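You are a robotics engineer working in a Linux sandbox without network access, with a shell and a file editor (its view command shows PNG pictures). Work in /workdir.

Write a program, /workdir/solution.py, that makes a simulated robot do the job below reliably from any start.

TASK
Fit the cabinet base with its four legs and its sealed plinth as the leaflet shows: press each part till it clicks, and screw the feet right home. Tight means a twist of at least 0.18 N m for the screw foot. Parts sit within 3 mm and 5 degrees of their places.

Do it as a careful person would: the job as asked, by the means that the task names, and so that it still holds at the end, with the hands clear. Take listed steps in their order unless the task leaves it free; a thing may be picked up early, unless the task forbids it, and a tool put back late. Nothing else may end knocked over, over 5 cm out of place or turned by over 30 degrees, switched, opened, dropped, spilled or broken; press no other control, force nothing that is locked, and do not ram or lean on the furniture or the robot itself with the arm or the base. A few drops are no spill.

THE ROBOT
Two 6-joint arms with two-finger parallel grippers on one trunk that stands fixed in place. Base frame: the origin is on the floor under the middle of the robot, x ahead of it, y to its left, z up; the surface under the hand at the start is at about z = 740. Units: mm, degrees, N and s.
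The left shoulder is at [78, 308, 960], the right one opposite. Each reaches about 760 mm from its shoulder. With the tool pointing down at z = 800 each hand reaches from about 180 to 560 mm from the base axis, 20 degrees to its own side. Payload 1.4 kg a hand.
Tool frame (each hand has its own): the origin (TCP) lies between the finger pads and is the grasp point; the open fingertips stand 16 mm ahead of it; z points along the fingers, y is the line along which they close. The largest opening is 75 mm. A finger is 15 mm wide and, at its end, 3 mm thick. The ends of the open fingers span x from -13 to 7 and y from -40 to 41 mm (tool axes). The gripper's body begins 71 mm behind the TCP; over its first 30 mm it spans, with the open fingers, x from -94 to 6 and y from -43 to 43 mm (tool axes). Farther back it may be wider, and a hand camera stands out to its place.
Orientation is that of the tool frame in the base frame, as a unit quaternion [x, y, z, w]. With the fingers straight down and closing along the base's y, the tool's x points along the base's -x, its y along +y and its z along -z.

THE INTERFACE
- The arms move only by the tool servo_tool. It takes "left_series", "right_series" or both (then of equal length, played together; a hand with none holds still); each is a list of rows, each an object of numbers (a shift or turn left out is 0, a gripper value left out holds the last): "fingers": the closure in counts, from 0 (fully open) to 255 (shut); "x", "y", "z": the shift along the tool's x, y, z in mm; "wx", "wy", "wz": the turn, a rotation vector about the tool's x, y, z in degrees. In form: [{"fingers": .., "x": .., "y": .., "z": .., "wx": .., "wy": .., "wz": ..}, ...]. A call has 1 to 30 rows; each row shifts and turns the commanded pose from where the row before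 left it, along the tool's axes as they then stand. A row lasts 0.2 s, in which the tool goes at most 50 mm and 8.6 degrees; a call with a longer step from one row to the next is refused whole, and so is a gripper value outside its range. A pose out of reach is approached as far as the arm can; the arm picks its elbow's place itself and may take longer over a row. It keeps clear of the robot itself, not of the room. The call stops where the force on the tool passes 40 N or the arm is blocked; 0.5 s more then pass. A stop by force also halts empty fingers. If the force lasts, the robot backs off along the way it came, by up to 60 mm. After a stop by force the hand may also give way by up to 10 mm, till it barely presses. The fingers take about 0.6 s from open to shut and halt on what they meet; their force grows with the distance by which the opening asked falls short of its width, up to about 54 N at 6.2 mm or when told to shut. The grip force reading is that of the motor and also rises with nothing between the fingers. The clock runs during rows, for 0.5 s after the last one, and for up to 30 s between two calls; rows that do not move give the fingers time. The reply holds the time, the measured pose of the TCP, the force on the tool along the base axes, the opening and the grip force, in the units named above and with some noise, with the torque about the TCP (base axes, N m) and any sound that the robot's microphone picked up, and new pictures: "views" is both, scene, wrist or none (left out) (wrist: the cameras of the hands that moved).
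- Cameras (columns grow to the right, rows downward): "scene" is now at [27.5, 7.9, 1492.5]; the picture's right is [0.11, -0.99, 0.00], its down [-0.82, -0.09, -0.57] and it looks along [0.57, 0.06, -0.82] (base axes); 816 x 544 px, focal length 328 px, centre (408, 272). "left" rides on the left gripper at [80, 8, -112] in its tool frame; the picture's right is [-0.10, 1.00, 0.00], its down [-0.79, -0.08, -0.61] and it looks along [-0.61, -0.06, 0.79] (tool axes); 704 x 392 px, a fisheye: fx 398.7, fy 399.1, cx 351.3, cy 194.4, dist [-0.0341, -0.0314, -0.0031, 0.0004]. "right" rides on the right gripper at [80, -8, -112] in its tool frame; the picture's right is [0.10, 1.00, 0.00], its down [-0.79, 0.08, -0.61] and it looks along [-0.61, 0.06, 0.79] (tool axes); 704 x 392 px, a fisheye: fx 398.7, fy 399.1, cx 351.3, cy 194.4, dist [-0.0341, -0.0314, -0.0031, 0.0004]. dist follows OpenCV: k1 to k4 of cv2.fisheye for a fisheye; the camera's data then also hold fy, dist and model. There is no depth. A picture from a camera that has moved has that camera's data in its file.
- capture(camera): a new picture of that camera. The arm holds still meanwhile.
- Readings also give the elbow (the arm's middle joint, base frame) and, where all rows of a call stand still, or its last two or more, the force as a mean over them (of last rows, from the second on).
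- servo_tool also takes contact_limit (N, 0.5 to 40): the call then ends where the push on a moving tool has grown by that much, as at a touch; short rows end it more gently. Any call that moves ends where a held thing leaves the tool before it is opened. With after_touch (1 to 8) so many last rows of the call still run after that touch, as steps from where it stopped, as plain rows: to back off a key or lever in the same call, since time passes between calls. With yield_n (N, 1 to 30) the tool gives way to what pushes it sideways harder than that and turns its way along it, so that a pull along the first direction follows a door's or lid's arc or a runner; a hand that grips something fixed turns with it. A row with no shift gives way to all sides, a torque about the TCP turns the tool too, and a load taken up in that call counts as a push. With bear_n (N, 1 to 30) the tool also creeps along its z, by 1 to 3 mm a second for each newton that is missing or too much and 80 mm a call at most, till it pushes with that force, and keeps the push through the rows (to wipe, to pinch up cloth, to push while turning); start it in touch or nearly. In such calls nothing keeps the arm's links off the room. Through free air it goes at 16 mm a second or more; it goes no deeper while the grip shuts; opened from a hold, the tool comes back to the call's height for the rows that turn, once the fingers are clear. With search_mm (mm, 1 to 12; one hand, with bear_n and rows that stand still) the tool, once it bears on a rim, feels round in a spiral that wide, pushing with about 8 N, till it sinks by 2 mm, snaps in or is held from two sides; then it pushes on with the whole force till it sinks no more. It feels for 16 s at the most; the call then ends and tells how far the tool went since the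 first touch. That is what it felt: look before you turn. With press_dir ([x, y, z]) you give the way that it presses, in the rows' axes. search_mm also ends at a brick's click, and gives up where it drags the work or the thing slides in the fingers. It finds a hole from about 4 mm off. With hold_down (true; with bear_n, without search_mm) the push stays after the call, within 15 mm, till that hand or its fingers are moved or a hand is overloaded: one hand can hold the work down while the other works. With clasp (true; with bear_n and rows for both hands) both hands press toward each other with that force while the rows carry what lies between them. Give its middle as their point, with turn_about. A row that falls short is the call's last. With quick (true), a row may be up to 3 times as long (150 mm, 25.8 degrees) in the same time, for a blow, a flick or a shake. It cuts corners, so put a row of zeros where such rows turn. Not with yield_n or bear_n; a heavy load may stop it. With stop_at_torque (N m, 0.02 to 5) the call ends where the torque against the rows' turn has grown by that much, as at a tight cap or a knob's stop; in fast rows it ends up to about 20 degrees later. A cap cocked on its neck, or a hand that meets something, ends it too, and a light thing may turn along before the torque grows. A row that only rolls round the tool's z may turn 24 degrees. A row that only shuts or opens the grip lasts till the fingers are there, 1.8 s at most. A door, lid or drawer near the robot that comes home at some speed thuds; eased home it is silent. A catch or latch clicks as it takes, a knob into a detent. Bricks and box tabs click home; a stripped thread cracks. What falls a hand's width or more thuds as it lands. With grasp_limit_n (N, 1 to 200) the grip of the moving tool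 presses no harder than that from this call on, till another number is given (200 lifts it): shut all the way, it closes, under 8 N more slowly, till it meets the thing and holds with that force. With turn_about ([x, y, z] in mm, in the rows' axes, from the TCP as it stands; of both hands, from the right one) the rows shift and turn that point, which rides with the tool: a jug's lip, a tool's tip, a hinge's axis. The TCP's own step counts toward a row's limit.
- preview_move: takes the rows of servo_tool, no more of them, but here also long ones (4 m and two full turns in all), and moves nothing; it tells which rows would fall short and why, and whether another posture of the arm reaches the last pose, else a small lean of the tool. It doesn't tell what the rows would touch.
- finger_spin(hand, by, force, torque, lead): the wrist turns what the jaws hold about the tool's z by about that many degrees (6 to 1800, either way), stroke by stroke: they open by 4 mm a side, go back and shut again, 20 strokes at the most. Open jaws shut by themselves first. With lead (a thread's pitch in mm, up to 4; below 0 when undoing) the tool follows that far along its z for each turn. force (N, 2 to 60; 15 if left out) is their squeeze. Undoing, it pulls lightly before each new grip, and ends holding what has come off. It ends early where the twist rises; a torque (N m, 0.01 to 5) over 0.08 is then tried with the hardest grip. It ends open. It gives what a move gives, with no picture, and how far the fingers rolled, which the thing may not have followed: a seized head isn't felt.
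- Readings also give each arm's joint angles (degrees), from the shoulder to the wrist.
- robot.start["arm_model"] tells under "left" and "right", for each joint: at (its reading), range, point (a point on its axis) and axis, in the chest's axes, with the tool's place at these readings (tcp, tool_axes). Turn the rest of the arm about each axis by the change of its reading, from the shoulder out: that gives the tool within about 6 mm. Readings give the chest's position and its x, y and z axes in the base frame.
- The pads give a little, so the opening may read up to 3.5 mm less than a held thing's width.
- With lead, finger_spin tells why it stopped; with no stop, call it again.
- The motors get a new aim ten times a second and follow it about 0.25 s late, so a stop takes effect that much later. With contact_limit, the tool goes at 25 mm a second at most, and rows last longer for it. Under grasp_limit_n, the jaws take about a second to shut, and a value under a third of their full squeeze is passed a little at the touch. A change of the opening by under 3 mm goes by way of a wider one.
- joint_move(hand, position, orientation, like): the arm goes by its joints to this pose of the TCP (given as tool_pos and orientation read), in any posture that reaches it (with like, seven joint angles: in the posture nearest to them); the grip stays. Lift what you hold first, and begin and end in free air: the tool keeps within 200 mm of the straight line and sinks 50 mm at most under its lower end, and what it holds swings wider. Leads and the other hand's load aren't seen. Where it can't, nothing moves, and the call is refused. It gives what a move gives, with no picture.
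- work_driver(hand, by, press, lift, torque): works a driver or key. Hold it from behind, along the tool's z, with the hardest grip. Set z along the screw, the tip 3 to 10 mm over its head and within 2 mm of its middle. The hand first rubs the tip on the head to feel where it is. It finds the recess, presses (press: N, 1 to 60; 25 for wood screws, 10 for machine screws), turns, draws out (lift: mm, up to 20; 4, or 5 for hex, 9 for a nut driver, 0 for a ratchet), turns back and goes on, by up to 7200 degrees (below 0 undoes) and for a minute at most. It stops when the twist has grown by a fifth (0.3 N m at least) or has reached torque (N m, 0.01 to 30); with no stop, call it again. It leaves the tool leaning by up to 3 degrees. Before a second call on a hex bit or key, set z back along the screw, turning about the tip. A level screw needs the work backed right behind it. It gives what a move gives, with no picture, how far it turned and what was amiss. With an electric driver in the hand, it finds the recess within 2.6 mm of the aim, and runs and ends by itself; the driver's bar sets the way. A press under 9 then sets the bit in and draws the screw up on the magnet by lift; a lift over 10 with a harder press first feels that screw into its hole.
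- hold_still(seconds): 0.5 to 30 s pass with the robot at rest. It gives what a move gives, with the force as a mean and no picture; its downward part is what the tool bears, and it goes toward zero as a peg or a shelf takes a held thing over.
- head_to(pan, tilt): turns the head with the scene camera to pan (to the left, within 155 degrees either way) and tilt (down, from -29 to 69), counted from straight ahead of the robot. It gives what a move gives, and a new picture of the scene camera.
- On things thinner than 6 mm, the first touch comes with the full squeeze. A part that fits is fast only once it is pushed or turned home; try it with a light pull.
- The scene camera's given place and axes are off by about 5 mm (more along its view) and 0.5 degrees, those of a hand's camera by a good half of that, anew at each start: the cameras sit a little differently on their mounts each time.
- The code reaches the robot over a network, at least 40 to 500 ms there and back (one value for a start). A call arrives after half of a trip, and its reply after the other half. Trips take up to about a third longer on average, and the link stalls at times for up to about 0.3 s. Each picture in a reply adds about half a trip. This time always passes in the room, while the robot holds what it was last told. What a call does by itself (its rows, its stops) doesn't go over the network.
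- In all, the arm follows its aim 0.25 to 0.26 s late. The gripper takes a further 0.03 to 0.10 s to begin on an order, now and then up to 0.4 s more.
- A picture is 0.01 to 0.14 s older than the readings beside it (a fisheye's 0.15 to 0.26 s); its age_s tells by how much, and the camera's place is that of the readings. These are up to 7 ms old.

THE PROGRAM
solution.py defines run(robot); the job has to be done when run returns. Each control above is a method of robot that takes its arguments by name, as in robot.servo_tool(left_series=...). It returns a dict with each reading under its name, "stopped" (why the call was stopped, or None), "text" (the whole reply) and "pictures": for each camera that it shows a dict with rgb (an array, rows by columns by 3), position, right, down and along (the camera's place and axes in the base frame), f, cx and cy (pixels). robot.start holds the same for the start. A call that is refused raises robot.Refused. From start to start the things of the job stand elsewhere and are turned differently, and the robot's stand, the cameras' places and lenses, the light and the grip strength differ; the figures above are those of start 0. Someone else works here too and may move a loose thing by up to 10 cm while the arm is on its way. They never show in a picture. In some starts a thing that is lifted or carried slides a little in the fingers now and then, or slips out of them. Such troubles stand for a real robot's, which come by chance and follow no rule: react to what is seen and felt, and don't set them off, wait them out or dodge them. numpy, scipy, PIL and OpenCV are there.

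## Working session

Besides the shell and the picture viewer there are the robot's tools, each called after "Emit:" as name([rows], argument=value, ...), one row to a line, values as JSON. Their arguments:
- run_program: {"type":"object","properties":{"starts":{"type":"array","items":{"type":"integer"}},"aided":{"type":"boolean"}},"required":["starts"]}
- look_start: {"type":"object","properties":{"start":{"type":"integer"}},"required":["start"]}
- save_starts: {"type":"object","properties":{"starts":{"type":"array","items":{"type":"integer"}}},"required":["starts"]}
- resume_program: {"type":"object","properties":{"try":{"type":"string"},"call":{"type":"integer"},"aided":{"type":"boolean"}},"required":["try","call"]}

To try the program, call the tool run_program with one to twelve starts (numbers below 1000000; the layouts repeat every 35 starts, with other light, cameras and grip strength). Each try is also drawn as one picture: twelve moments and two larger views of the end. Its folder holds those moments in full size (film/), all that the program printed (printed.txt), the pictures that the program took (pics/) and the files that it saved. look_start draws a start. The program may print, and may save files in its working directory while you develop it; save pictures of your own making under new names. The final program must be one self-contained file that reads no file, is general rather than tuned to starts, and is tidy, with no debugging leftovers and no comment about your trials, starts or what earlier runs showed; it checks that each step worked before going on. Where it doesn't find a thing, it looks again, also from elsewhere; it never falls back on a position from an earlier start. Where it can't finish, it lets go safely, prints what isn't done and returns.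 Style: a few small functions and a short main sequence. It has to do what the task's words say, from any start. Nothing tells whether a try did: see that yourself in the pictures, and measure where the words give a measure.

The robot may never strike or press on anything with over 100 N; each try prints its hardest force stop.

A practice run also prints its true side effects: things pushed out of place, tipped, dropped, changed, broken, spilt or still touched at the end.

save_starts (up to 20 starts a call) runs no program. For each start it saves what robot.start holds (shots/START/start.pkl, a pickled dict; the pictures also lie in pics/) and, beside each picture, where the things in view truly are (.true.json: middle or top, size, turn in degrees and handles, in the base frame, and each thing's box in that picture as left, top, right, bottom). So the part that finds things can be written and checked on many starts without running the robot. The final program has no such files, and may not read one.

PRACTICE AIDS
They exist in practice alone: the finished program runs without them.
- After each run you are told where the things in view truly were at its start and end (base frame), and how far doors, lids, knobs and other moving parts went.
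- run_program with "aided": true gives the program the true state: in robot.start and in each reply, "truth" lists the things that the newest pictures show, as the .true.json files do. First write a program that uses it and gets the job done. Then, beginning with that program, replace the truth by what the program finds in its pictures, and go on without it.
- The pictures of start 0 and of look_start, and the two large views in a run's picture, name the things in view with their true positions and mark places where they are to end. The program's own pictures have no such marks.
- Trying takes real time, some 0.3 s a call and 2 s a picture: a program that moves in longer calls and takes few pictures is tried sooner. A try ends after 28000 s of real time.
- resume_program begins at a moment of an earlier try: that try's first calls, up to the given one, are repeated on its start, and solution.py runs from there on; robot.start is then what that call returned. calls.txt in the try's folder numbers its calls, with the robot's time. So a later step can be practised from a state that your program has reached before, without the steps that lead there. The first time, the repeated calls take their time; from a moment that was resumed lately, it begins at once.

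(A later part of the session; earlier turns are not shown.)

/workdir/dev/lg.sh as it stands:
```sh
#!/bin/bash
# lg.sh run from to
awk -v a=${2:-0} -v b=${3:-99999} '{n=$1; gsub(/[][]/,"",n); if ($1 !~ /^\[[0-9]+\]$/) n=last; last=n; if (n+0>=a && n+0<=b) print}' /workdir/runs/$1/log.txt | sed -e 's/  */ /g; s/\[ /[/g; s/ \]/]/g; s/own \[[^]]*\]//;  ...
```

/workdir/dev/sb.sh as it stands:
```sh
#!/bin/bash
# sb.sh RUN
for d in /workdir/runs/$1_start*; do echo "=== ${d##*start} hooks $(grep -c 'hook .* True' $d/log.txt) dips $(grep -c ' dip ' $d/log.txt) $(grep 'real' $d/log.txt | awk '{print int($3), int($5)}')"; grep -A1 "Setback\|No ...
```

Emit:
run_program(starts=[67,68,84,64,66,38,69,94,86,87,57,45], aided=true)

```text
start 67: the program ran to its end; ended at 1941 s after 933 calls; force stops 0; side effects: none; picture: runs/030_start67/film.png
truly, at the start (base frame, mm): cabinet base panel middle [308.0, -64.0, 749.0], turned -88.0 degrees; plinth clip middle [451.0, 191.0, 773.0], turned -27.0 degrees; plinth clip middle [365.0, -284.0, 773.0], turned -125.0 degrees; plinth board middle [409.0, -458.0, 792.0], turned -179.0 degrees; leg socket middle [338.0, 319.0, 760.0], turned -177.0 degrees; leg tube middle [542.0, 197.0, 779.0], turned 112.0 degrees; screw foot middle [221.0, 458.0, 759.0], turned 21.0 degrees; leg socket middle [208.0, -372.0, 771.0], turned -90.0 degrees; leg tube middle [546.0, -272.0, 779.0], turned -32.0 degrees; screw foot middle [332.0, -567.0, 759.0], turned -32.0 degrees; leg socket middle [424.0, 318.0, 765.0], turned -11.0 degrees; leg tube middle [282.0, 178.0, 786.0], turned -94.0 degrees; screw foot middle [632.0, 220.0, 759.0], turned 97.0 degrees; leg socket middle [288.0, -373.0, 771.0], turned -90.0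 degrees; leg tube middle [289.0, -288.0, 786.0], turned -90.0 degrees; screw foot middle [535.0, -198.0, 759.0], turned 175.0 degrees
truly, at the end (base frame, mm): cabinet base panel middle [313.0, -61.0, 749.0], turned -89.0 degrees; plinth clip middle [364.0, 55.0, 794.0], turned -88.0 degrees; plinth clip middle [368.0, -175.0, 794.0], turned -88.0 degrees; plinth board middle [401.0, -60.0, 804.0], turned -89.0 degrees; leg socket middle [356.0, 54.0, 765.0], turned 53.0 degrees; leg tube middle [356.0, 54.0, 803.0], turned 83.0 degrees; screw foot middle [211.0, 52.0, 840.0], turned -4.0 degrees; leg socket middle [215.0, -178.0, 765.0], turned -89.0 degrees; leg tube middle [360.0, -176.0, 803.0], turned -16.0 degrees; screw foot middle [215.0, -178.0, 840.0], turned 12.0 degrees; leg socket middle [211.0, 52.0, 765.0], turned 20.0 degrees; leg tube middle [211.0, 52.0, 803.0], turned -123.0 degrees; screw foot middle [360.0, -176.0, 840.0], turned 57.0 degrees; leg socket middle [360.0, -176.0, 765.0], turned -59.0 degrees; leg tube middle [215.0, -178.0, 803.0], turned -30.0 degrees; screw foot middle [356.0, 54.0, 840.0], turned -131.0 degrees

start 68: the program ran to its end; ended at 1916 s after 851 calls; force stops 0; side effects: none; picture: runs/030_start68/film.png
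truly, at the start (base frame, mm): cabinet base panel middle [392.0, -18.0, 749.0], turned -90.0 degrees; plinth clip middle [430.0, 220.0, 773.0], turned 83.0 degrees; plinth clip middle [451.0, -240.0, 773.0], turned -142.0 degrees; plinth board middle [444.0, -447.0, 792.0], turned 168.0 degrees; leg socket middle [275.0, 379.0, 758.0], turned 126.0 degrees; leg tube middle [244.0, 206.0, 786.0], turned -87.0 degrees; screw foot middle [433.0, 540.0, 759.0], turned 138.0 degrees; leg socket middle [275.0, -315.0, 771.0], turned -90.0 degrees; leg tube middle [275.0, -230.0, 786.0], turned -90.0 degrees; screw foot middle [435.0, -315.0, 762.0], turned -90.0 degrees; leg socket middle [500.0, 392.0, 758.0], turned 130.0 degrees; leg tube middle [324.0, 210.0, 786.0], turned -87.0 degrees; screw foot middle [591.0, 153.0, 759.0], turned 64.0 degrees; leg socket middle [355.0, -315.0, 771.0], turned -90.0 degrees; leg tube middle [604.0, -187.0, 779.0], turned -11.0 degrees; screw foot middle [568.0, -332.0, 760.0], turned -130.0 degrees
truly, at the end (base frame, mm): cabinet base panel middle [392.0, -19.0, 749.0], turned -90.0 degrees; plinth clip middle [444.0, 96.0, 794.0], turned -91.0 degrees; plinth clip middle [445.0, -134.0, 794.0], turned -91.0 degrees; plinth board middle [479.0, -19.0, 804.0], turned -90.0 degrees; leg socket middle [436.0, 96.0, 765.0], turned 30.0 degrees; leg tube middle [291.0, 96.0, 803.0], turned -89.0 degrees; screw foot middle [291.0, 96.0, 840.0], turned 71.0 degrees; leg socket middle [437.0, -134.0, 765.0], turned -60.0 degrees; leg tube middle [292.0, -134.0, 803.0], turned -75.0 degrees; screw foot middle [292.0, -134.0, 840.0], turned -41.0 degrees; leg socket middle [291.0, 96.0, 765.0], turned 64.0 degrees; leg tube middle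 [436.0, 96.0, 803.0], turned -117.0 degrees; screw foot middle [436.0, 96.0, 840.0], turned 71.0 degrees; leg socket middle [292.0, -134.0, 765.0], turned -45.0 degrees; leg tube middle [437.0, -134.0, 803.0], turned 5.0 degrees; screw foot middle [437.0, -134.0, 840.0], turned -79.0 degrees

start 84: the program ran to its end; ended at 1846 s after 906 calls; force stops 0; side effects: none; picture: runs/030_start84/film.png
truly, at the start (base frame, mm): cabinet base panel middle [311.0, -101.0, 749.0], turned -94.0 degrees; plinth clip middle [382.0, 127.0, 773.0], turned 151.0 degrees; plinth clip middle [417.0, -404.0, 773.0], turned -144.0 degrees; plinth board middle [409.0, -502.0, 792.0], turned 175.0 degrees; leg socket middle [488.0, 383.0, 758.0], turned -40.0 degrees; leg tube middle [585.0, 178.0, 779.0], turned 170.0 degrees; screw foot middle [385.0, 215.0, 762.0], turned -90.0 degrees; leg socket middle [225.0, -415.0, 771.0], turned -90.0 degrees; leg tube middle [225.0, -330.0, 786.0], turned -90.0 degrees; screw foot middle [525.0, -229.0, 759.0], turned 13.0 degrees; leg socket middle [332.0, 362.0, 758.0], turned 34.0 degrees; leg tube middle [305.0, 130.0, 786.0], turned -90.0 degrees; screw foot middle [465.0, 215.0, 762.0], turned -90.0 degrees; leg socket middle [340.0, -615.0, 757.0], turned -150.0 degrees; leg tube middle [305.0, -330.0, 786.0], turned -90.0 degrees; screw foot middle [627.0, -384.0, 759.0], turned 156.0 degrees
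truly, at the end (base frame, mm): cabinet base panel middle [329.0, -97.0, 749.0], turned -97.0 degrees; plinth clip middle [396.0, 10.0, 794.0], turned -99.0 degrees; plinth clip middle [366.0, -218.0, 794.0], turned -98.0 degrees; plinth board middle [415.0, -110.0, 804.0], turned -97.0 degrees; leg socket middle [388.0, 11.0, 765.0], turned -93.0 degrees; leg tube middle [388.0, 11.0, 803.0], turned 132.0 degrees; screw foot middle [244.0, 30.0, 840.0], turned -130.0 degrees; leg socket middle [359.0, -217.0, 765.0], turned -22.0 degrees; leg tube middle [359.0, -217.0, 803.0], turned -38.0 degrees; screw foot middle [215.0, -198.0, 840.0], turned -101.0 degrees; leg socket middle [244.0, 30.0, 765.0], turned -49.0 degrees; leg tube middle [244.0, 30.0, 803.0], turned -112.0 degrees; screw foot middle [388.0, 11.0, 840.0], turned -101.0 degrees; leg socket middle [215.0, -198.0, 765.0], turned 54.0 degrees; leg tube middle [215.0, -198.0, 803.0], turned -22.0 degrees; screw foot middle [359.0, -217.0, 840.0], turned -161.0 degrees

start 64: the program ran to its end; ended at 1998 s after 989 calls; force stops 0; side effects: none; picture: runs/030_start64/film.png
truly, at the start (base frame, mm): cabinet base panel middle [436.0, 5.0, 749.0], turned -93.0 degrees; plinth clip middle [512.0, 234.0, 773.0], turned 80.0 degrees; plinth clip middle [519.0, -239.0, 773.0], turned -66.0 degrees; plinth board middle [503.0, -519.0, 786.0], turned -13.0 degrees; leg socket middle [519.0, 386.0, 757.0], turned -24.0 degrees; leg tube middle [325.0, 230.0, 786.0], turned -90.0 degrees; screw foot middle [485.0, 315.0, 762.0], turned -90.0 degrees; leg socket middle [289.0, -313.0, 771.0], turned -89.0 degrees; leg tube middle [287.0, -228.0, 786.0], turned -89.0 degrees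; screw foot middle [634.0, -128.0, 759.0], turned 160.0 degrees; leg socket middle [633.0, 209.0, 757.0], turned 13.0 degrees; leg tube middle [405.0, 230.0, 786.0], turned -90.0 degrees; screw foot middle [623.0, 307.0, 760.0], turned -154.0 degrees; leg socket middle [369.0, -311.0, 771.0], turned -89.0 degrees; leg tube middle [367.0, -226.0, 786.0], turned -89.0 degrees; screw foot middle [772.0, -226.0, 759.0], turned -69.0 degrees
truly, at the end (base frame, mm): cabinet base panel middle [435.0, 5.0, 749.0], turned -93.0 degrees; plinth clip middle [494.0, 117.0, 794.0], turned -93.0 degrees; plinth clip middle [483.0, -113.0, 794.0], turned -93.0 degrees; plinth board middle [522.0, 0.0, 804.0], turned -93.0 degrees; leg socket middle [486.0, 117.0, 765.0], turned -152.0 degrees; leg tube middle [341.0, 125.0, 803.0], turned -108.0 degrees; screw foot middle [341.0, 125.0, 840.0], turned -119.0 degrees; leg socket middle [330.0, -105.0, 765.0], turned -47.0 degrees; leg tube middle [330.0, -105.0, 803.0], turned -63.0 degrees; screw foot middle [474.0, -112.0, 840.0], turned -173.0 degrees; leg socket middle [341.0, 125.0, 765.0], turned -49.0 degrees; leg tube middle [486.0, 117.0, 803.0], turned -93.0 degrees; screw foot middle [486.0, 117.0, 840.0], turned -164.0 degrees; leg socket middle [474.0, -112.0, 765.0], turned -62.0 degrees; leg tube middle [474.0, -112.0, 803.0], turned -77.0 degrees; screw foot middle [330.0, -105.0, 840.0], turned -82.0 degrees

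start 66: the program ran to its end; ended at 2159 s after 1058 calls; force stops 0; side effects: none; picture: runs/030_start66/film.png
truly, at the start (base frame, mm): cabinet base panel middle [420.0, -10.0, 749.0], turned -89.0 degrees; plinth clip middle [462.0, 242.0, 773.0], turned -71.0 degrees; plinth clip middle [586.0, -233.0, 773.0], turned 144.0 degrees; plinth board middle [431.0, -492.0, 786.0], turned -4.0 degrees; leg socket middle [596.0, 220.0, 757.0], turned -3.0 degrees; leg tube middle [236.0, 119.0, 779.0], turned 85.0 degrees; screw foot middle [545.0, 316.0, 760.0], turned 8.0 degrees; leg socket middle [262.0, -420.0, 757.0], turned 177.0 degrees; leg tube middle [334.0, -248.0, 786.0], turned -86.0 degrees; screw foot middle [499.0, -323.0, 762.0], turned -86.0 degrees; leg socket middle [467.0, 438.0, 758.0], turned 151.0 degrees; leg tube middle [325.0, 238.0, 786.0], turned -91.0 degrees; screw foot middle [309.0, 480.0, 759.0], turned -16.0 degrees; leg socket middle [420.0, -328.0, 771.0], turned -86.0 degrees; leg tube middle [414.0, -243.0, 786.0], turned -86.0 degrees; screw foot middle [597.0, -381.0, 758.0], turned 34.0 degrees
truly, at the end (base frame, mm): cabinet base panel middle [422.0, -9.0, 749.0], turned -89.0 degrees; plinth clip middle [473.0, 107.0, 794.0], turned -89.0 degrees; plinth clip middle [477.0, -123.0, 794.0], turned -90.0 degrees; plinth board middle [402.0, -314.0, 811.0], turned 19.0 degrees; leg socket middle [464.0, 106.0, 765.0], turned -14.0 degrees; leg tube middle [319.0, 104.0, 803.0], turned 86.0 degrees; screw foot middle [464.0, 106.0, 840.0], turned -3.0 degrees; leg socket middle [469.0, -124.0, 765.0], turned 88.0 degrees; leg tube middle [324.0, -126.0, 803.0], turned -55.0 degrees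; screw foot middle [469.0, -124.0, 840.0], turned -48.0 degrees; leg socket middle [319.0, 104.0, 765.0], turned 91.0 degrees; leg tube middle [464.0, 106.0, 803.0], turned -165.0 degrees; screw foot middle [319.0, 104.0, 840.0], turned -85.0 degrees; leg socket middle [324.0, -126.0, 765.0], turned -55.0 degrees; leg tube middle [469.0, -124.0, 803.0], turned -70.0 degrees; screw foot middle [324.0, -126.0, 840.0], turned -51.0 degrees

start 38: the program ran to its end; ended at 2856 s after 1288 calls; force stops 0; side effects: none; picture: runs/030_start38/film.png
truly, at the start (base frame, mm): cabinet base panel middle [329.0, -52.0, 749.0], turned -88.0 degrees; plinth clip middle [455.0, 171.0, 773.0], turned 33.0 degrees; plinth clip middle [412.0, -284.0, 773.0], turned -100.0 degrees; plinth board middle [392.0, -455.0, 792.0], turned -178.0 degrees; leg socket middle [267.0, 418.0, 757.0], turned -122.0 degrees; leg tube middle [214.0, 176.0, 786.0], turned -92.0 degrees; screw foot middle [377.0, 257.0, 762.0], turned -92.0 degrees; leg socket middle [291.0, -235.0, 769.0], turned -175.0 degrees; leg tube middle [225.0, -567.0, 779.0], turned -123.0 degrees; screw foot middle [372.0, -366.0, 762.0], turned -88.0 degrees; leg socket middle [353.0, 318.0, 764.0], turned -63.0 degrees; leg tube middle [294.0, 174.0, 786.0], turned -92.0 degrees; screw foot middle [648.0, 257.0, 759.0], turned -2.0 degrees; leg socket middle [508.0, -271.0, 760.0], turned -55.0 degrees; leg tube middle [534.0, -157.0, 779.0], turned 121.0 degrees; screw foot middle [388.0, -562.0, 759.0], turned -69.0 degrees
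truly, at the end (base frame, mm): cabinet base panel middle [331.0, -53.0, 749.0], turned -88.0 degrees; plinth clip middle [380.0, 63.0, 794.0], turned -88.0 degrees; plinth clip middle [388.0, -167.0, 794.0], turned -88.0 degrees; plinth board middle [392.0, -455.0, 792.0], turned -178.0 degrees; leg socket middle [372.0, 63.0, 765.0], turned 121.0 degrees; leg tube middle [372.0, 63.0, 803.0], turned -59.0 degrees; screw foot middle [218.0, 166.0, 787.0], turned -162.0 degrees; leg socket middle [235.0, -172.0, 765.0], turned -158.0 degrees; leg tube middle [235.0, -172.0, 803.0], turned -1.0 degrees; screw foot middle [235.0, -172.0, 840.0], turned -77.0 degrees; leg socket middle [246.0, 76.0, 786.0], turned 18.0 degrees; leg tube middle [234.0, 113.0, 786.0], turned 16.0 degrees; screw foot middle [372.0, 63.0, 840.0], turned -17.0 degrees; leg socket middle [380.0, -167.0, 765.0], turned 9.0 degrees; leg tube middle [380.0, -167.0, 803.0], turned 153.0 degrees; screw foot middle [380.0, -167.0, 840.0], turned 13.0 degrees
EXC k
    checkpoint(bench)  #DBG
    ~~~~~~~~~~^^^^^^^
  File "solution.py", line 2236, in checkpoint
    if _LOG[-1][2]['t']>TMAX or sum(t.home for t in b.things)>=NMAX: raise KeyError('stop')
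                                                                     ^^^^^^^^^^^^^^^^^^^^^^
KeyError: 'stop'

start 69: the program ran to its end; ended at 2033 s after 856 calls; force stops 0; side effects: none; picture: runs/030_start69/film.png
truly, at the start (base frame, mm): cabinet base panel middle [385.0, -101.0, 749.0], turned -91.0 degrees; plinth clip middle [440.0, 139.0, 773.0], turned 81.0 degrees; plinth clip middle [454.0, -337.0, 773.0], turned -103.0 degrees; plinth board middle [364.0, -552.0, 792.0], turned 178.0 degrees; leg socket middle [299.0, 343.0, 768.0], turned 73.0 degrees; leg tube middle [253.0, 130.0, 786.0], turned -89.0 degrees; screw foot middle [411.0, 219.0, 762.0], turned -89.0 degrees; leg socket middle [231.0, -269.0, 768.0], turned 138.0 degrees; leg tube middle [598.0, -145.0, 779.0], turned 34.0 degrees; screw foot middle [410.0, -416.0, 762.0], turned -91.0 degrees; leg socket middle [445.0, 395.0, 758.0], turned -135.0 degrees; leg tube middle [600.0, 178.0, 758.0], turned 118.0 degrees; screw foot middle [635.0, 127.0, 759.0], turned -171.0 degrees; leg socket middle [330.0, -415.0, 771.0], turned -91.0 degrees; leg tube middle [331.0, -330.0, 786.0], turned -91.0 degrees; screw foot middle [581.0, -386.0, 759.0], turned 86.0 degrees
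truly, at the end (base frame, mm): cabinet base panel middle [385.0, -101.0, 749.0], turned -91.0 degrees; plinth clip middle [441.0, 13.0, 794.0], turned -91.0 degrees; plinth clip middle [436.0, -217.0, 794.0], turned -91.0 degrees; plinth board middle [474.0, -103.0, 804.0], turned -91.0 degrees; leg socket middle [288.0, 16.0, 765.0], turned 12.0 degrees; leg tube middle [288.0, 16.0, 803.0], turned -106.0 degrees; screw foot middle [288.0, 16.0, 840.0], turned -125.0 degrees; leg socket middle [282.0, -214.0, 765.0], turned 106.0 degrees; leg tube middle [433.0, 13.0, 803.0], turned 77.0 degrees; screw foot middle [282.0, -214.0, 840.0], turned -35.0 degrees; leg socket middle [433.0, 13.0, 765.0], turned 163.0 degrees; leg tube middle [427.0, -217.0, 803.0], turned 42.0 degrees; screw foot middle [433.0, 13.0, 840.0], turned -178.0 degrees; leg socket middle [427.0, -217.0, 765.0], turned -48.0 degrees; leg tube middle [282.0, -214.0, 803.0], turned -62.0 degrees; screw foot middle [427.0, -217.0, 840.0], turned 107.0 degrees

start 94: the program ran to its end; ended at 1847 s after 867 calls; force stops 0; side effects: none; picture: runs/030_start94/film.png
truly, at the start (base frame, mm): cabinet base panel middle [309.0, -42.0, 749.0], turned -94.0 degrees; plinth clip middle [373.0, 181.0, 773.0], turned -161.0 degrees; plinth clip middle [362.0, -291.0, 773.0], turned -32.0 degrees; plinth board middle [315.0, -480.0, 792.0], turned 171.0 degrees; leg socket middle [531.0, 437.0, 758.0], turned 3.0 degrees; leg tube middle [225.0, 180.0, 786.0], turned -90.0 degrees; screw foot middle [385.0, 265.0, 762.0], turned -90.0 degrees; leg socket middle [220.0, -373.0, 771.0], turned -89.0 degrees; leg tube middle [219.0, -288.0, 786.0], turned -89.0 degrees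; screw foot middle [564.0, -354.0, 759.0], turned 91.0 degrees; leg socket middle [337.0, 406.0, 758.0], turned 139.0 degrees; leg tube middle [587.0, 248.0, 779.0], turned 87.0 degrees; screw foot middle [525.0, 68.0, 759.0], turned -154.0 degrees; leg socket middle [300.0, -371.0, 771.0], turned -89.0 degrees; leg tube middle [299.0, -286.0, 786.0], turned -89.0 degrees; screw foot middle [460.0, -368.0, 762.0], turned -89.0 degrees
truly, at the end (base frame, mm): cabinet base panel middle [344.0, -36.0, 749.0], turned -96.0 degrees; plinth clip middle [408.0, 73.0, 794.0], turned -96.0 degrees; plinth clip middle [384.0, -156.0, 794.0], turned -96.0 degrees; plinth board middle [430.0, -45.0, 804.0], turned -96.0 degrees; leg socket middle [256.0, 89.0, 765.0], turned -94.0 degrees; leg tube middle [256.0, 89.0, 803.0], turned -96.0 degrees; screw foot middle [256.0, 89.0, 840.0], turned -115.0 degrees; leg socket middle [232.0, -140.0, 765.0], turned -78.0 degrees; leg tube middle [232.0, -140.0, 803.0], turned -79.0 degrees; screw foot middle [377.0, -155.0, 840.0], turned 140.0 degrees; leg socket middle [400.0, 73.0, 765.0], turned 58.0 degrees; leg tube middle [400.0, 73.0, 803.0], turned 51.0 degrees; screw foot middle [400.0, 73.0, 840.0], turned -130.0 degrees; leg socket middle [377.0, -155.0, 765.0], turned -50.0 degrees; leg tube middle [377.0, -155.0, 803.0], turned -65.0 degrees; screw foot middle [232.0, -140.0, 840.0], turned -25.0 degrees

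start 86: the program ran to its end; ended at 1783 s after 872 calls; force stops 0; side effects: none; picture: runs/030_start86/film.png
truly, at the start (base frame, mm): cabinet base panel middle [420.0, -64.0, 749.0], turned -91.0 degrees; plinth clip middle [440.0, 193.0, 773.0], turned -118.0 degrees; plinth clip middle [476.0, -359.0, 773.0], turned -141.0 degrees; plinth board middle [369.0, -451.0, 792.0], turned -180.0 degrees; leg socket middle [437.0, 428.0, 757.0], turned 58.0 degrees; leg tube middle [234.0, 112.0, 779.0], turned 165.0 degrees; screw foot middle [424.0, 290.0, 762.0], turned -90.0 degrees; leg socket middle [265.0, -368.0, 771.0], turned -89.0 degrees; leg tube middle [263.0, -283.0, 786.0], turned -89.0 degrees; screw foot middle [478.0, -533.0, 759.0], turned -95.0 degrees; leg socket middle [594.0, 84.0, 757.0], turned 6.0 degrees; leg tube middle [344.0, 205.0, 786.0], turned -90.0 degrees; screw foot middle [600.0, 231.0, 759.0], turned -164.0 degrees; leg socket middle [345.0, -367.0, 771.0], turned -89.0 degrees; leg tube middle [620.0, -203.0, 779.0], turned -102.0 degrees; screw foot middle [556.0, -356.0, 761.0], turned 68.0 degrees
truly, at the end (base frame, mm): cabinet base panel middle [420.0, -65.0, 749.0], turned -91.0 degrees; plinth clip middle [477.0, 49.0, 794.0], turned -91.0 degrees; plinth clip middle [471.0, -181.0, 794.0], turned -91.0 degrees; plinth board middle [509.0, -67.0, 804.0], turned -91.0 degrees; leg socket middle [323.0, 53.0, 765.0], turned -49.0 degrees; leg tube middle [323.0, 53.0, 803.0], turned 164.0 degrees; screw foot middle [323.0, 53.0, 840.0], turned -133.0 degrees; leg socket middle [462.0, -181.0, 765.0], turned -75.0 degrees; leg tube middle [317.0, -177.0, 803.0], turned -61.0 degrees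; screw foot middle [317.0, -177.0, 840.0], turned -5.0 degrees; leg socket middle [468.0, 49.0, 765.0], turned -12.0 degrees; leg tube middle [468.0, 49.0, 803.0], turned -106.0 degrees; screw foot middle [468.0, 49.0, 840.0], turned -140.0 degrees; leg socket middle [317.0, -177.0, 765.0], turned -60.0 degrees; leg tube middle [462.0, -181.0, 803.0], turned -103.0 degrees; screw foot middle [462.0, -181.0, 840.0], turned 100.0 degrees

start 87: the program ran to its end; ended at 1710 s after 845 calls; force stops 0; side effects: none; picture: runs/030_start87/film.png
truly, at the start (base frame, mm): cabinet base panel middle [398.0, 10.0, 749.0], turned -90.0 degrees; plinth clip middle [436.0, 238.0, 773.0], turned -50.0 degrees; plinth clip middle [480.0, -237.0, 773.0], turned 133.0 degrees; plinth board middle [443.0, -449.0, 792.0], turned 164.0 degrees; leg socket middle [401.0, 567.0, 757.0], turned -76.0 degrees; leg tube middle [275.0, 230.0, 786.0], turned -90.0 degrees; screw foot middle [301.0, 439.0, 759.0], turned -93.0 degrees; leg socket middle [260.0, -302.0, 771.0], turned -93.0 degrees; leg tube middle [586.0, -248.0, 779.0], turned -176.0 degrees; screw foot middle [698.0, -228.0, 759.0], turned -17.0 degrees; leg socket middle [566.0, 74.0, 757.0], turned 127.0 degrees; leg tube middle [355.0, 230.0, 786.0], turned -90.0 degrees; screw foot middle [657.0, 371.0, 759.0], turned -176.0 degrees; leg socket middle [340.0, -306.0, 771.0], turned -93.0 degrees; leg tube middle [345.0, -221.0, 786.0], turned -93.0 degrees; screw foot middle [500.0, -315.0, 762.0], turned -93.0 degrees
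truly, at the end (base frame, mm): cabinet base panel middle [399.0, 10.0, 749.0], turned -90.0 degrees; plinth clip middle [453.0, 125.0, 794.0], turned -90.0 degrees; plinth clip middle [451.0, -105.0, 794.0], turned -90.0 degrees; plinth board middle [487.0, 10.0, 804.0], turned -90.0 degrees; leg socket middle [300.0, 125.0, 765.0], turned -152.0 degrees; leg tube middle [445.0, 124.0, 803.0], turned -120.0 degrees; screw foot middle [300.0, 125.0, 840.0], turned -139.0 degrees; leg socket middle [298.0, -105.0, 765.0], turned -49.0 degrees; leg tube middle [443.0, -106.0, 803.0], turned -147.0 degrees; screw foot middle [443.0, -106.0, 840.0], turned 11.0 degrees; leg socket middle [445.0, 124.0, 765.0], turned 111.0 degrees; leg tube middle [300.0, 125.0, 803.0], turned -106.0 degrees; screw foot middle [445.0, 124.0, 840.0], turned 168.0 degrees; leg socket middle [443.0, -106.0, 765.0], turned -63.0 degrees; leg tube middle [298.0, -105.0, 803.0], turned -62.0 degrees; screw foot middle [298.0, -105.0, 840.0], turned -64.0 degrees

start 57: the program ran to its end; ended at 2141 s after 999 calls; force stops 0; side effects: none; picture: runs/030_start57/film.png
truly, at the start (base frame, mm): cabinet base panel middle [380.0, -87.0, 749.0], turned -91.0 degrees; plinth clip middle [462.0, 134.0, 773.0], turned 80.0 degrees; plinth clip middle [441.0, -304.0, 773.0], turned 124.0 degrees; plinth board middle [432.0, -503.0, 792.0], turned 168.0 degrees; leg socket middle [415.0, 381.0, 757.0], turned -22.0 degrees; leg tube middle [275.0, 130.0, 786.0], turned -90.0 degrees; screw foot middle [435.0, 215.0, 762.0], turned -90.0 degrees; leg socket middle [259.0, -395.0, 771.0], turned -90.0 degrees; leg tube middle [259.0, -310.0, 786.0], turned -90.0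 degrees; screw foot middle [419.0, -394.0, 762.0], turned -90.0 degrees; leg socket middle [335.0, 275.0, 760.0], turned -13.0 degrees; leg tube middle [639.0, 224.0, 758.0], turned 88.0 degrees; screw foot middle [572.0, 152.0, 760.0], turned -83.0 degrees; leg socket middle [339.0, -395.0, 771.0], turned -90.0 degrees; leg tube middle [339.0, -310.0, 786.0], turned -90.0 degrees; screw foot middle [564.0, -358.0, 758.0], turned 146.0 degrees
truly, at the end (base frame, mm): cabinet base panel middle [380.0, -87.0, 749.0], turned -91.0 degrees; plinth clip middle [435.0, 28.0, 794.0], turned -89.0 degrees; plinth clip middle [431.0, -203.0, 794.0], turned -89.0 degrees; plinth board middle [467.0, -88.0, 804.0], turned -91.0 degrees; leg socket middle [282.0, 29.0, 765.0], turned -97.0 degrees; leg tube middle [282.0, 29.0, 803.0], turned -91.0 degrees; screw foot middle [282.0, 29.0, 840.0], turned -109.0 degrees; leg socket middle [278.0, -200.0, 765.0], turned -15.0 degrees; leg tube middle [423.0, -203.0, 803.0], turned -45.0 degrees; screw foot middle [278.0, -200.0, 840.0], turned -35.0 degrees; leg socket middle [427.0, 27.0, 765.0], turned -73.0 degrees; leg tube middle [427.0, 27.0, 803.0], turned -149.0 degrees; screw foot middle [423.0, -203.0, 840.0], turned -40.0 degrees; leg socket middle [423.0, -203.0, 765.0], turned -60.0 degrees; leg tube middle [278.0, -200.0, 803.0], turned -60.0 degrees; screw foot middle [427.0, 27.0, 840.0], turned -139.0 degrees

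start 45: the program ran to its end; ended at 1971 s after 936 calls; force stops 0; side effects: none; picture: runs/030_start45/film.png
truly, at the start (base frame, mm): cabinet base panel middle [353.0, -39.0, 749.0], turned -87.0 degrees; plinth clip middle [462.0, 184.0, 773.0], turned -53.0 degrees; plinth clip middle [445.0, -336.0, 773.0], turned 43.0 degrees; plinth board middle [357.0, -457.0, 792.0], turned -180.0 degrees; leg socket middle [360.0, 402.0, 758.0], turned -83.0 degrees; leg tube middle [225.0, 180.0, 786.0], turned -90.0 degrees; screw foot middle [385.0, 265.0, 762.0], turned -90.0 degrees; leg socket middle [348.0, -539.0, 757.0], turned 10.0 degrees; leg tube middle [237.0, -277.0, 786.0], turned -87.0 degrees; screw foot middle [540.0, -260.0, 760.0], turned 175.0 degrees; leg socket middle [483.0, 394.0, 766.0], turned 4.0 degrees; leg tube middle [548.0, 27.0, 779.0], turned -4.0 degrees; screw foot middle [465.0, 265.0, 762.0], turned -90.0 degrees; leg socket middle [201.0, -216.0, 758.0], turned -173.0 degrees; leg tube middle [317.0, -272.0, 786.0], turned -87.0 degrees; screw foot middle [543.0, -373.0, 760.0], turned 147.0 degrees
truly, at the end (base frame, mm): cabinet base panel middle [354.0, -40.0, 749.0], turned -87.0 degrees; plinth clip middle [400.0, 77.0, 794.0], turned -87.0 degrees; plinth clip middle [414.0, -152.0, 794.0], turned -87.0 degrees; plinth board middle [441.0, -35.0, 804.0], turned -87.0 degrees; leg socket middle [392.0, 77.0, 765.0], turned -157.0 degrees; leg tube middle [247.0, 68.0, 803.0], turned -101.0 degrees; screw foot middle [392.0, 77.0, 840.0], turned -105.0 degrees; leg socket middle [406.0, -153.0, 765.0], turned 73.0 degrees; leg tube middle [406.0, -153.0, 803.0], turned -114.0 degrees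; screw foot middle [261.0, -161.0, 840.0], turned 22.0 degrees; leg socket middle [247.0, 68.0, 765.0], turned -99.0 degrees; leg tube middle [392.0, 77.0, 803.0], turned -46.0 degrees; screw foot middle [247.0, 68.0, 840.0], turned -133.0 degrees; leg socket middle [261.0, -161.0, 765.0], turned 175.0 degrees; leg tube middle [261.0, -161.0, 803.0], turned -52.0 degrees; screw foot middle [406.0, -153.0, 840.0], turned 173.0 degrees
```

```bash
cd /workdir/dev; ./sb.sh 030 | grep -v "TMAX\|\^\^\|KeyErr" | grep -v "are fitted" | cut -c1-150
```

```text
=== 38 hooks 0 dips 29 3969 412
[219] Setback: the leg socket is not where it was  @put_in, regrip, pick_up, take_hold]
[500] Setback: the leg tube does not go in  @put_in, insert, enter]
[933] Setback: the panel is not where it was  @screw_home, look_at_work, panel_in]
[944] Setback: the screw foot is not where it was  @screw_home]
[1111] Setback: no screw foot is to be seen  @put_in, choose]
[1128] Setback: the screw foot is not where it was  @put_in, regrip, fetch]
=== 45 hooks 1 dips 19 2922 192
[915] Setback: a sealing strip is not quite home  @put_in, insert, finish]
=== 57 hooks 1 dips 15 3094 286
[308] Setback: the leg tube is not where it was  @put_in, pick_up, look_again]
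[338] Setback: the leg tube is not where it was  @put_in, pick_up, look_again]
[390] Setback: the right arm was stopped in row 7 (right hand): the held thing left the tool; the commanded pose is now the measured one  @put_in, pic
=== 64 hooks 1 dips 17 2926 198
[328] Setback: the plinth clip is not where it was  @put_in, pick_up, look_again]
[405] Setback: the screw foot is not where it was  @put_in, regrip, fetch]
[448] Setback: the screw foot is not where it was  @put_in, pick_up, take_hold]
[862] Setback: the right arm was stopped in row 1 (right hand): the held thing left the tool; the commanded pose is now the measured one  @put_in, reg
=== 66 hooks 0 dips 14 3262 336
[644] Setback: the screw foot sits badly in the fingers  @put_in, insert, hover]
[650] Setback: the right arm was stopped in row 16 (right hand): the held thing left the tool; the commanded pose is now the measured one  @free_hands
[943] Setback: out of the right arms reach  @put_in, insert, hover, reach]
[963] Setback: out of the right arms reach  @put_in, insert, hover, reach]
[983] Setback: out of the right arms reach  @put_in, insert, hover, reach]
[1003] Setback: out of the right arms reach  @put_in, insert, hover, reach]
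[1026] Setback: out of the right arms reach  @put_in, insert, hover, reach]
[1047] Setback: out of the right arms reach  @put_in, insert, hover, reach]
[1058] Not done: plinth board, sealing strip
=== 67 hooks 1 dips 16 2884 186
[564] Setback: the screw foot is not where it was  @put_in, pick_up, take_hold]
=== 68 hooks 1 dips 17 2938 189
[320] Setback: a plinth clip is not quite home  @put_in, insert, finish]
=== 69 hooks 1 dips 15 2858 170
[359] Setback: a plinth clip is not quite home  @put_in, insert, finish]
=== 84 hooks 1 dips 15 2818 171
[156] Setback: the leg socket is not where it was  @put_in, pick_up, look_again]
[381] Setback: a plinth clip is not quite home  @put_in, insert, finish]
[408] Setback: the screw foot has moved in the fingers  @put_in, regrip, fetch, pick_up, check_grip]
=== 86 hooks 1 dips 17 2816 153
=== 87 hooks 1 dips 15 2555 156
[316] Setback: a plinth clip is not quite home  @put_in, insert, finish]
=== 94 hooks 1 dips 16 2778 149
[336] Setback: a plinth clip is not quite home  @put_in, insert, finish]
```

```bash
cd /workdir/dev; W=150 ./lg.sh 030_start38 350 512 | grep -v "^\[[0-9]*\] *\(panel\|inhand\|bear\)" | awk '!/poised/ || c++<5' | sed 's/rot \[[^]]*\]//' | head -40;  echo; W=150 ./lg.sh 030_start45 905 940 | grep "inspect\|centre\|snap\|Setb" | cut -c1-120
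```

```text
[351] push 4 [-0.1 -0.6 4.]  F [0.5 0.7 0.9] 
[352] >> ['heard: snap'] None
[352] push 8 [-0.4 -0.7 -0.8]  F [0.5 1.3 5.7] 
[357] == t 807.6 cpu 168 home 5
[357] choose leg tube [[26, 22, 20], [55, 57, 65], [21, 20, 37]] [9, 10, 15] [16, 15, 15] (2, 0, 1)
[357] plan leg tube right [115. -100.] pitch 0 [-0. 0. 33.] 32
[359] pick leg tube right [214.3 -568.4 778.4] 0 0.73 [0.3 -0.3 -0. -0.3 -0.2 0.7]
[363] grip 30.9 [0. 0.2 0.4 2. 0.6 1.3]
[369] poised [-1. -1.7 -1.4]  F [0.4 -0.7 0.6] [([233, -174, 824], -1, 0)]
[371] poised [0.1 -0.5 -0.2]  F [0.7 0.3 1.2] [([234, -172, 825], -1, 0)]
[372] dip 0 [0.2 0.1 12.2]  F [0.6 -0.3 0.9] 
[374] push 4 [0.5 -0.5 6.6]  F [0.8 1. 0.6] 
[375] push 8 [-0.2 -0.7 0.3]  F [0.6 0.7 2.1] 
[376] >> ['heard: snap'] None
[376] push 12 [0.3 0.2 -1.4]  F [-1.2 1.4 8.9] 
[381] == t 853.1 cpu 171 home 6
[381] choose leg tube [[55, 57], [21, 20]] [10, 15] [16, 15] (0, 1)
[381] plan leg tube left [-115. -100.] pitch 0 [-0. 0. 33.] 32
[385] pick leg tube left [284.5 174.1 786.3] 0 0.77 [0.2 -0.2 -0. 1. 1. 0.]
[389] grip 30.9 [-0.1 0.2 0. 0.3 0.3 0.2]
[394] poised [-1.8 1.8 -0.6]  F [-0.3 -0.6 0.9] [([222, 60, 825], -104, 1)]
[395] poised [-1. 1.1 -0.1]  F [0. -0.1 -0.1] [([223, 59, 826], -104, 1)]
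[397] poised [0.3 1. 0.3]  F [0.9 -1.1 0.5] [([225, 59, 826], -104, 1)]
[400] dip 0 [0.4 0.2 12.1]  F [0.6 -0.9 0.4] 
[402] push 4 [2.7 0.7 2.6]  F [-0.3 -0.6 0.6] 
[403] >> ['heard: snap'] None
[403] push 8 [2.2 0.5 -0.6]  F [-0.4 -0.1 4.9] 
[408] == t 903.8 cpu 174 home 7
[408] choose leg tube [[47]] [12] [16] (0,)
[408] plan leg tube left [-115. 45.] pitch 30 [4.5 0. 31.8] 32
[410] pick leg tube left [205.1 176.9 786.2] 1 0.58 [-3. -0.4 -0. 0. -0.9 1.4]
[414] grip 30.4 [-0. -0. 0.1 0. 0.6 0.7]
[424] dip 0 [-0.7 -1. 17.]  F [-0.7 0.1 2.9] 
[430] dip 1 [-0.6 -0.9 17.2]  F [0.8 -0.2 3.] 
[435] dip 2 [0.2 -0.3 16.9]  F [-0.6 -0.3 3.5] 
[440] dip 3 [2.4 -1.5 17.5]  F [-0.1 -0.5 3.8] 
[447] dip 4 [-1. 1. 17.4]  F [0.1 -0.1 3.6] 
[459] dip 5 [-0.9 -1. 16.9]  F [0.6 -1. 2.2] 
[465] dip 6 [2.4 0.7 17.4]  F [-0.1 -0.8 3.6] 
[471] dip 7 [-1.3 0.7 17.1]  F [0.3 -0.1 3.] 

[907] >> ['heard: snap'] None
[910] centre [-0.5 0.2 1.] rot [-0.3 0.1 -0.] F [0.8 -0.6 1.6] 
[915] inspect sealing strip 0.6 283 [1. 0. 0. 2.6 -0.7 -0.4] ([], [([354, -40], -87.0)])
[915] Setback: a sealing strip is not quite home
[930] inspect sealing strip 0.7 230 [0.5 0.2 -0. 1.4 -1. -0.2] ([], [([354, -40], -87.0)])
```

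```bash
cd /workdir/dev; W=190 ./lg.sh 030_start38 415 530 | grep "poised\|Setb\|watch\|snap\|plan\|inhand" | sed 's/F \[[^]]*\]//' | awk '!/poised|inhand/ || (c++%5==0)' | cut -c1-140 | head -24;  echo; W=170 ./lg.sh 030_start38 820 945 | grep -v "wind\|bear\|dip\|turned\|inhand" | sed 's/rot \[[^]]*\]//' | tail -32 | cut -c1-130
```

```text
[416] inhand 0.65 [0.1 1.1 0. -0.7 -0.1 0.2] 30.4
[423] inhand 0.67 [-0.1 -0.1 0. 0. -0. 0.] 30.4
[434] poised [0.4 -0.1 0.2] rot [-0.1 0.1 -0.2]  [([372, 65, 824], 120, 4)]
[446] inhand 0.66 [0.1 0.1 0. -0. 0.1 -0.] 30.3
[454] inhand 0.7 [-0. 0. 0. -0. 0. 0.] 30.3
[458] poised [0.4 0.3 -0.3] rot [0.1 -0.1 0.]  [([372, 64, 824], 121, 4)]
[470] inhand 0.7 [-0.1 -0.2 -0. 0.1 -0.1 -0.3] 30.1
[477] poised [-0.3 -0.4 0.] rot [0.1 -0. 0.2]  [([373, 63, 824], 121, 4)]
[489] inhand 0.71 [0.1 -0. -0. -0. 0. -0.2] 30.1
[497] inhand 0.65 [0.2 0.1 0. -0.1 0.1 -0.1] 30.1
[500] Setback: the leg tube does not go in
[515] plan leg tube right [-115. 45.] pitch 15 [-2.3 0. 32.7] 32
[527] poised [1. 0.9 0.2] rot [0. -0. -0.2]  [([370, 65, 825], -59, 0)]

[891] poised [-0.1 -0.8 4.1]  F [0. 0.5 4.3] [([228, 58, 870], -122, 1)]
[896] pulled [0.8 2.7 30.2]  F [0.3 0.5 -1.1] [([229, 61, 870], -161, 1)]
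[897] pulled [0.7 2. 30.9]  F [-0.7 0.2 -1.7] [([229, 60, 871], -161, 2)]
[898] pulled [1.1 0.8 33.1]  F [-0.2 0.4 -1.8] [([229, 59, 873], -161, 2)]
[901] panel 0.46 292 [0. 0.1 0.1 0.3 0.5 -0.2]
[902] panel 0.58 180 [0. 0.1 -0. 1.9 2.1 0.1]
[902] poised [0.1 0.4 3.6]  F [1.8 -0.9 8.6] [([227, 59, 870], -122, 3)]
[907] pulled [-0.5 4.8 29.4]  F [0. 0.2 -0.5] [([227, 63, 870], -162, 3)]
[908] pulled [-0.7 4.7 29.5]  F [0.7 0.6 -1.4] [([227, 63, 870], -162, 3)]
[909] pulled [0.3 4.9 30.1]  F [0.1 0.1 -1.9] [([228, 62, 870], -162, 3)]
[910] pulled [-0.2 3.2 32.3]  F [-0.7 -0.6 -2.4] [([228, 61, 872], -162, 3)]
[912] poised [1.3 0.8 3.6]  F [0.5 -0.7 9.] [([231, 59, 870], -122, 2)]
[913] poised [1.7 1.3 3.5]  F [0.6 -0.6 10.9] [([231, 59, 870], -122, 3)]
[914] poised [1. 2.1 3.4]  F [1.4 0.2 11.] [([231, 60, 870], -122, 2)]
[915] poised [1.2 1.7 3.1]  F [0.5 0.4 13.] [([231, 60, 870], -122, 3)]
[916] poised [1.7 2. 2.9]  F [1.2 0.2 13.8] [([232, 60, 869], -122, 3)]
[921] pulled [3.7 3.3 28.5]  F [0.8 -0.3 3.8] [([231, 61, 869], -162, 3)]
[922] pulled [2.8 2.6 28.5]  F [0.3 0.2 3.] [([231, 61, 869], -162, 3)]
[923] pulled [2.9 2.5 28.7]  F [-1. 1.6 2.4] [([231, 61, 869], -162, 3)]
[924] pulled [2.7 2.2 28.8]  F [0.3 0.9 -0.2] [([231, 61, 869], -162, 3)]
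[925] pulled [2. 1.3 29.]  F [-0.8 0.9 -1.] [([231, 60, 870], -162, 3)]
[930] == t 1939.8 cpu 220 home 13
[930] stroke left 240.0 180.0
[933] panel 0.42 344 [-0.1 0.2 0.2 3. -0.6 0.7]
[933] Setback: the panel is not where it was
[933] 6 ['run', 'work', 'fit_next', 'screw_home', 'look_at_work', 'panel_in']
[938] == t 1963.3 cpu 222 home 13
[938] stroke left 240.0 180.0
[940] panel 0.43 345 [-0.4 0. -0. 0.9 2.1 -0.6]
[944] foot 0 0.0 ([([188, 95, 857], -158, 33)], [([331, -53], -88.0)])
[944] Setback: the screw foot is not where it was
[944] 4 ['run', 'work', 'fit_next', 'screw_home']
```

```bash
cd /workdir/dev; grep -n "heard" ../runs/030_start38/log.txt | sed 's/^[0-9]*://; s/ *>> *\[.heard: / /; s/.\] None//' | tr '\n' ' '; echo; W=170 ./lg.sh 030_start38 730 830 | grep -v "wind\|dip\|inhand\|panel\| foot [0-9]" | sed 's/rot \[[^]]*\]//' | awk '/plan screw foot left \[-115. -100/{p=1} p' | head -34 | cut -c1-120; grep -c "pop" ../runs/02[6-9]*/log.txt ../runs/030*/log.txt | grep -v ":0"
```

```text
[142] snap [167] snap [192] snap [352] snap [376] snap [403] snap [532] snap 
../runs/027_start29/log.txt:1
../runs/029_start49/log.txt:2
```

```bash
cd /workdir/dev; W=170 ./lg.sh 030_start38 215 336 | grep -v "panel\|looked\|bear" | sed 's/rot \[[^]]*\]//' | cut -c1-150 | tail -36
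```

```text
[258] part leg socket 0.27 [337. -21.4 762.3] 3 False
[258] part leg socket 0.29 [340. -20.8 768.5] 24 False
[284] part leg socket 0.27 [337.9 -24.2 767.2] 3 False
[284] part leg socket 0.27 [337.9 -24.2 767.2] 3 False
[284] part leg socket 0.66 [341.1 -19.8 777.7] 115 True
[285] == t 664.3 cpu 149 home 3
[285] choose leg socket [[300]] [26] [11] (0,)
[285] regrip 19 276 left 70 56 [345.6 -59.7 776.5] 27
[288] pick leg socket left [341.1 -19.8 777.7] 115 0.67 [-0.1 1.4 -0. -2.7 -0.4 1.6]
[294] grip 54.0 [-0.1 0.2 -0.2 1.8 1. -0.6]
[296] inhand 0.57 [0.1 0. 0. -0.4 -0. -1.5] 53.9
[302] choose leg socket [[42]] [22] [11] (0,)
[302] plan leg socket right [-115. -100.] pitch 20 [3.1 0. 18.] 38
[307] pick leg socket right [345.6 -59.7 776.5] 27 0.68 [2.1 1.8 0. 1.6 -1. -1.5]
[311] grip 37.0 [-0.4 0.2 0. -0.2 2. 1.2]
[313] inhand 0.62 [0.5 1.2 0. 0.9 -0.6 -0.7] 37.0
[315] inhand 0.55 [0.6 -0.6 0. -0.1 0. -0.1] 36.9
[317] inhand 0.55 [0.2 -0.1 0. -0.1 0. 0.3] 36.9
[317] poised [0.2 -0.2 0.3]  F [1. 0.6 1.5] [([225, 58, 780], 9, 3)]
[318] dip 0 [-0.3 1. 7.2]  F [-0.2 -0.5 0.6] 
[320] push 4 [1.6 -0.8 0.5]  F [-2.1 -3. 4.] 
[321] push 8 [2.4 -0.7 -0.5]  F [0.3 0.3 7.1] 
[322] push 12 [3.2 -0.9 -1.6]  F [-0.5 0.4 10.3] 
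[323] >> ["right hand out of reach, approached as far as the arm can: row 1 (row 1: the arm would meet the robot's body; short by 3.0 mm and 0.0 degre
[323] push 16 [3.3 -1.1 -2.1]  F [-0.3 0.6 12.3] 
[324] >> ["right hand out of reach, approached as far as the arm can: row 1 (row 1: the arm would meet the robot's body; short by 25.0 mm and 4.0 degr
[324] push 20 [3.2 -1.1 -2.2]  F [0.8 0.9 12.2] 
[325] >> ["right hand out of reach, approached as far as the arm can: row 1 (row 1: the arm would meet the robot's body; short by 38.0 mm and 5.0 degr
[325] push 24 [3.1 -1.2 -2.2]  F [0.6 0.7 11.9] 
[326] >> ["right hand out of reach, approached as far as the arm can: row 1 (row 1: the arm would meet the robot's body; short by 25.0 mm and 4.0 degr
[326] push 28 [3.1 -1.2 -2.2]  F [0.2 -0.2 12.4] 
[330] inspect leg socket 0.56 241 [0. -0.1 -0. 0.2 0. 1.5] ([([225, 58, 766], 7, 0)], [([329, -53], -88.0)])
[332] == t 765.9 cpu 162 home 4
[332] choose leg tube [[26, 19, 22, 20], [55, 58, 57, 65], [32, 32, 38, 35], [21, 34, 20, 37]] [9, 10, 10, 15] [16, 13, 15, 15] (3, 0, 1, 2)
[332] plan leg tube right [115. 45.] pitch 15 [-2.3 0. 32.7] 32
[334] pick leg tube right [526. -156.8 778.2] 0 0.73 [0. -0.5 -0. -0.4 -0.2 0.6]
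```

```bash
cd /workdir/dev; for f in ../runs/02[6-9]*/log.txt ../runs/030*/log.txt; do if grep -q "are fitted" $f; then echo -n "$(grep -c 'heard: snap' $f) "; fi; done; echo; cat ../runs/02[6-9]*/log.txt ../runs/030*/log.txt | grep -A1 "heard: snap" | grep -v "heard\|^--" | awk '{print $2,($2=="push"?$3:"")}' | sort | uniq -c | sort -rn | tr '\n' ';' | sed 's/  */ /g'; echo; grep "inspect leg" ../runs/02[6-9]*/log.txt ../runs/030*/log.txt | cut -c9-130; W=170 ./lg.sh 030_start66 900 965 | grep "plan\|regrip\|choose\|pick" | cut -c1-130;  W=170 ./lg.sh 030_start66 630 652 | cut -c1-130 | grep -v "^\[[0-9]*\] [0-9]"
```

```text
9 9 9 8 9 9 9 8 5 5 5 9 9 9 9 9 9 9 9 9 9 9 9 9 9 9 9 9 9 9 
 252 push 8; 72 push 4; 49 bear ; 24 push 12; 18 push 8.5; 5 push 16; 3 push 10; 1 push 28; 1 push 20; 1 ease ;
026_start10/log.txt:[149]   inspect leg socket 0.63 242 [-0.  -0.  -0.  -0.  -0.   0.3] ([([247.0, 70.0, 766.0], -137.0, 0
030_start38/log.txt:[330]   inspect leg socket 0.56 241 [ 0.  -0.1 -0.   0.2  0.   1.5] ([([225.0, 58.0, 766.0], 7.0, 0)],
[923] choose plinth board [[300]] [29] [20] (0,)
[923] regrip 14 274 right 0 16 [414. -287.7 811.] 0
[925] pick plinth board right [430.3 -485.6 786.6] 0 0.69 [-0.3 0. -0.1 -0.4 -0.7 0.2]
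[936] choose plinth board [[146]] [29] [20] (0,)
[936] plan plinth board right [0. 93.3] pitch 0 [80. 0. 36.] 16
[938] pick plinth board right [414. -287.7 811.] 0 0.64 [-0.2 -0. -0.2 4.3 -3.2 0.3]
[956] choose plinth board [[144]] [28] [20] (0,)
[956] plan plinth board right [0. 93.3] pitch 0 [80. 0. 36.] 16
[958] pick plinth board right [407.3 -299.4 811.] 0 0.63 [0.1 -0. -0.4 2.9 -0.2 0.3]
[634] == t 1319.5 cpu 251 home 12
[634] choose screw foot [[21, 31], [103, 96]] [11, 6] [20, 19] (0, 1)
[634] plan screw foot right [115. -100.] pitch 60 [7.8 0. 17.5] 51
[637] pick screw foot right [596.3 -380.3 758.4] 50 0.59 [0.3 -2.9 -9. 0.8 -0.3 -1.3]
[642] grip 50.2 [0.3 0.2 0.5 1.7 -0.7 -0.8]
[644] inhand 0.82 [0.3 3.5 -9.5 -0.4 0.2 0.2] 50.2
[644] Setback: the screw foot sits badly in the fingers
[650] >> ['stopped in row 16 (right hand): the held thing left the tool; the commanded pose is now the measured one'] stopped in r
[650] Setback: the right arm was stopped in row 16 (right hand): the held thing left the tool; the commanded pose is now the measu
```

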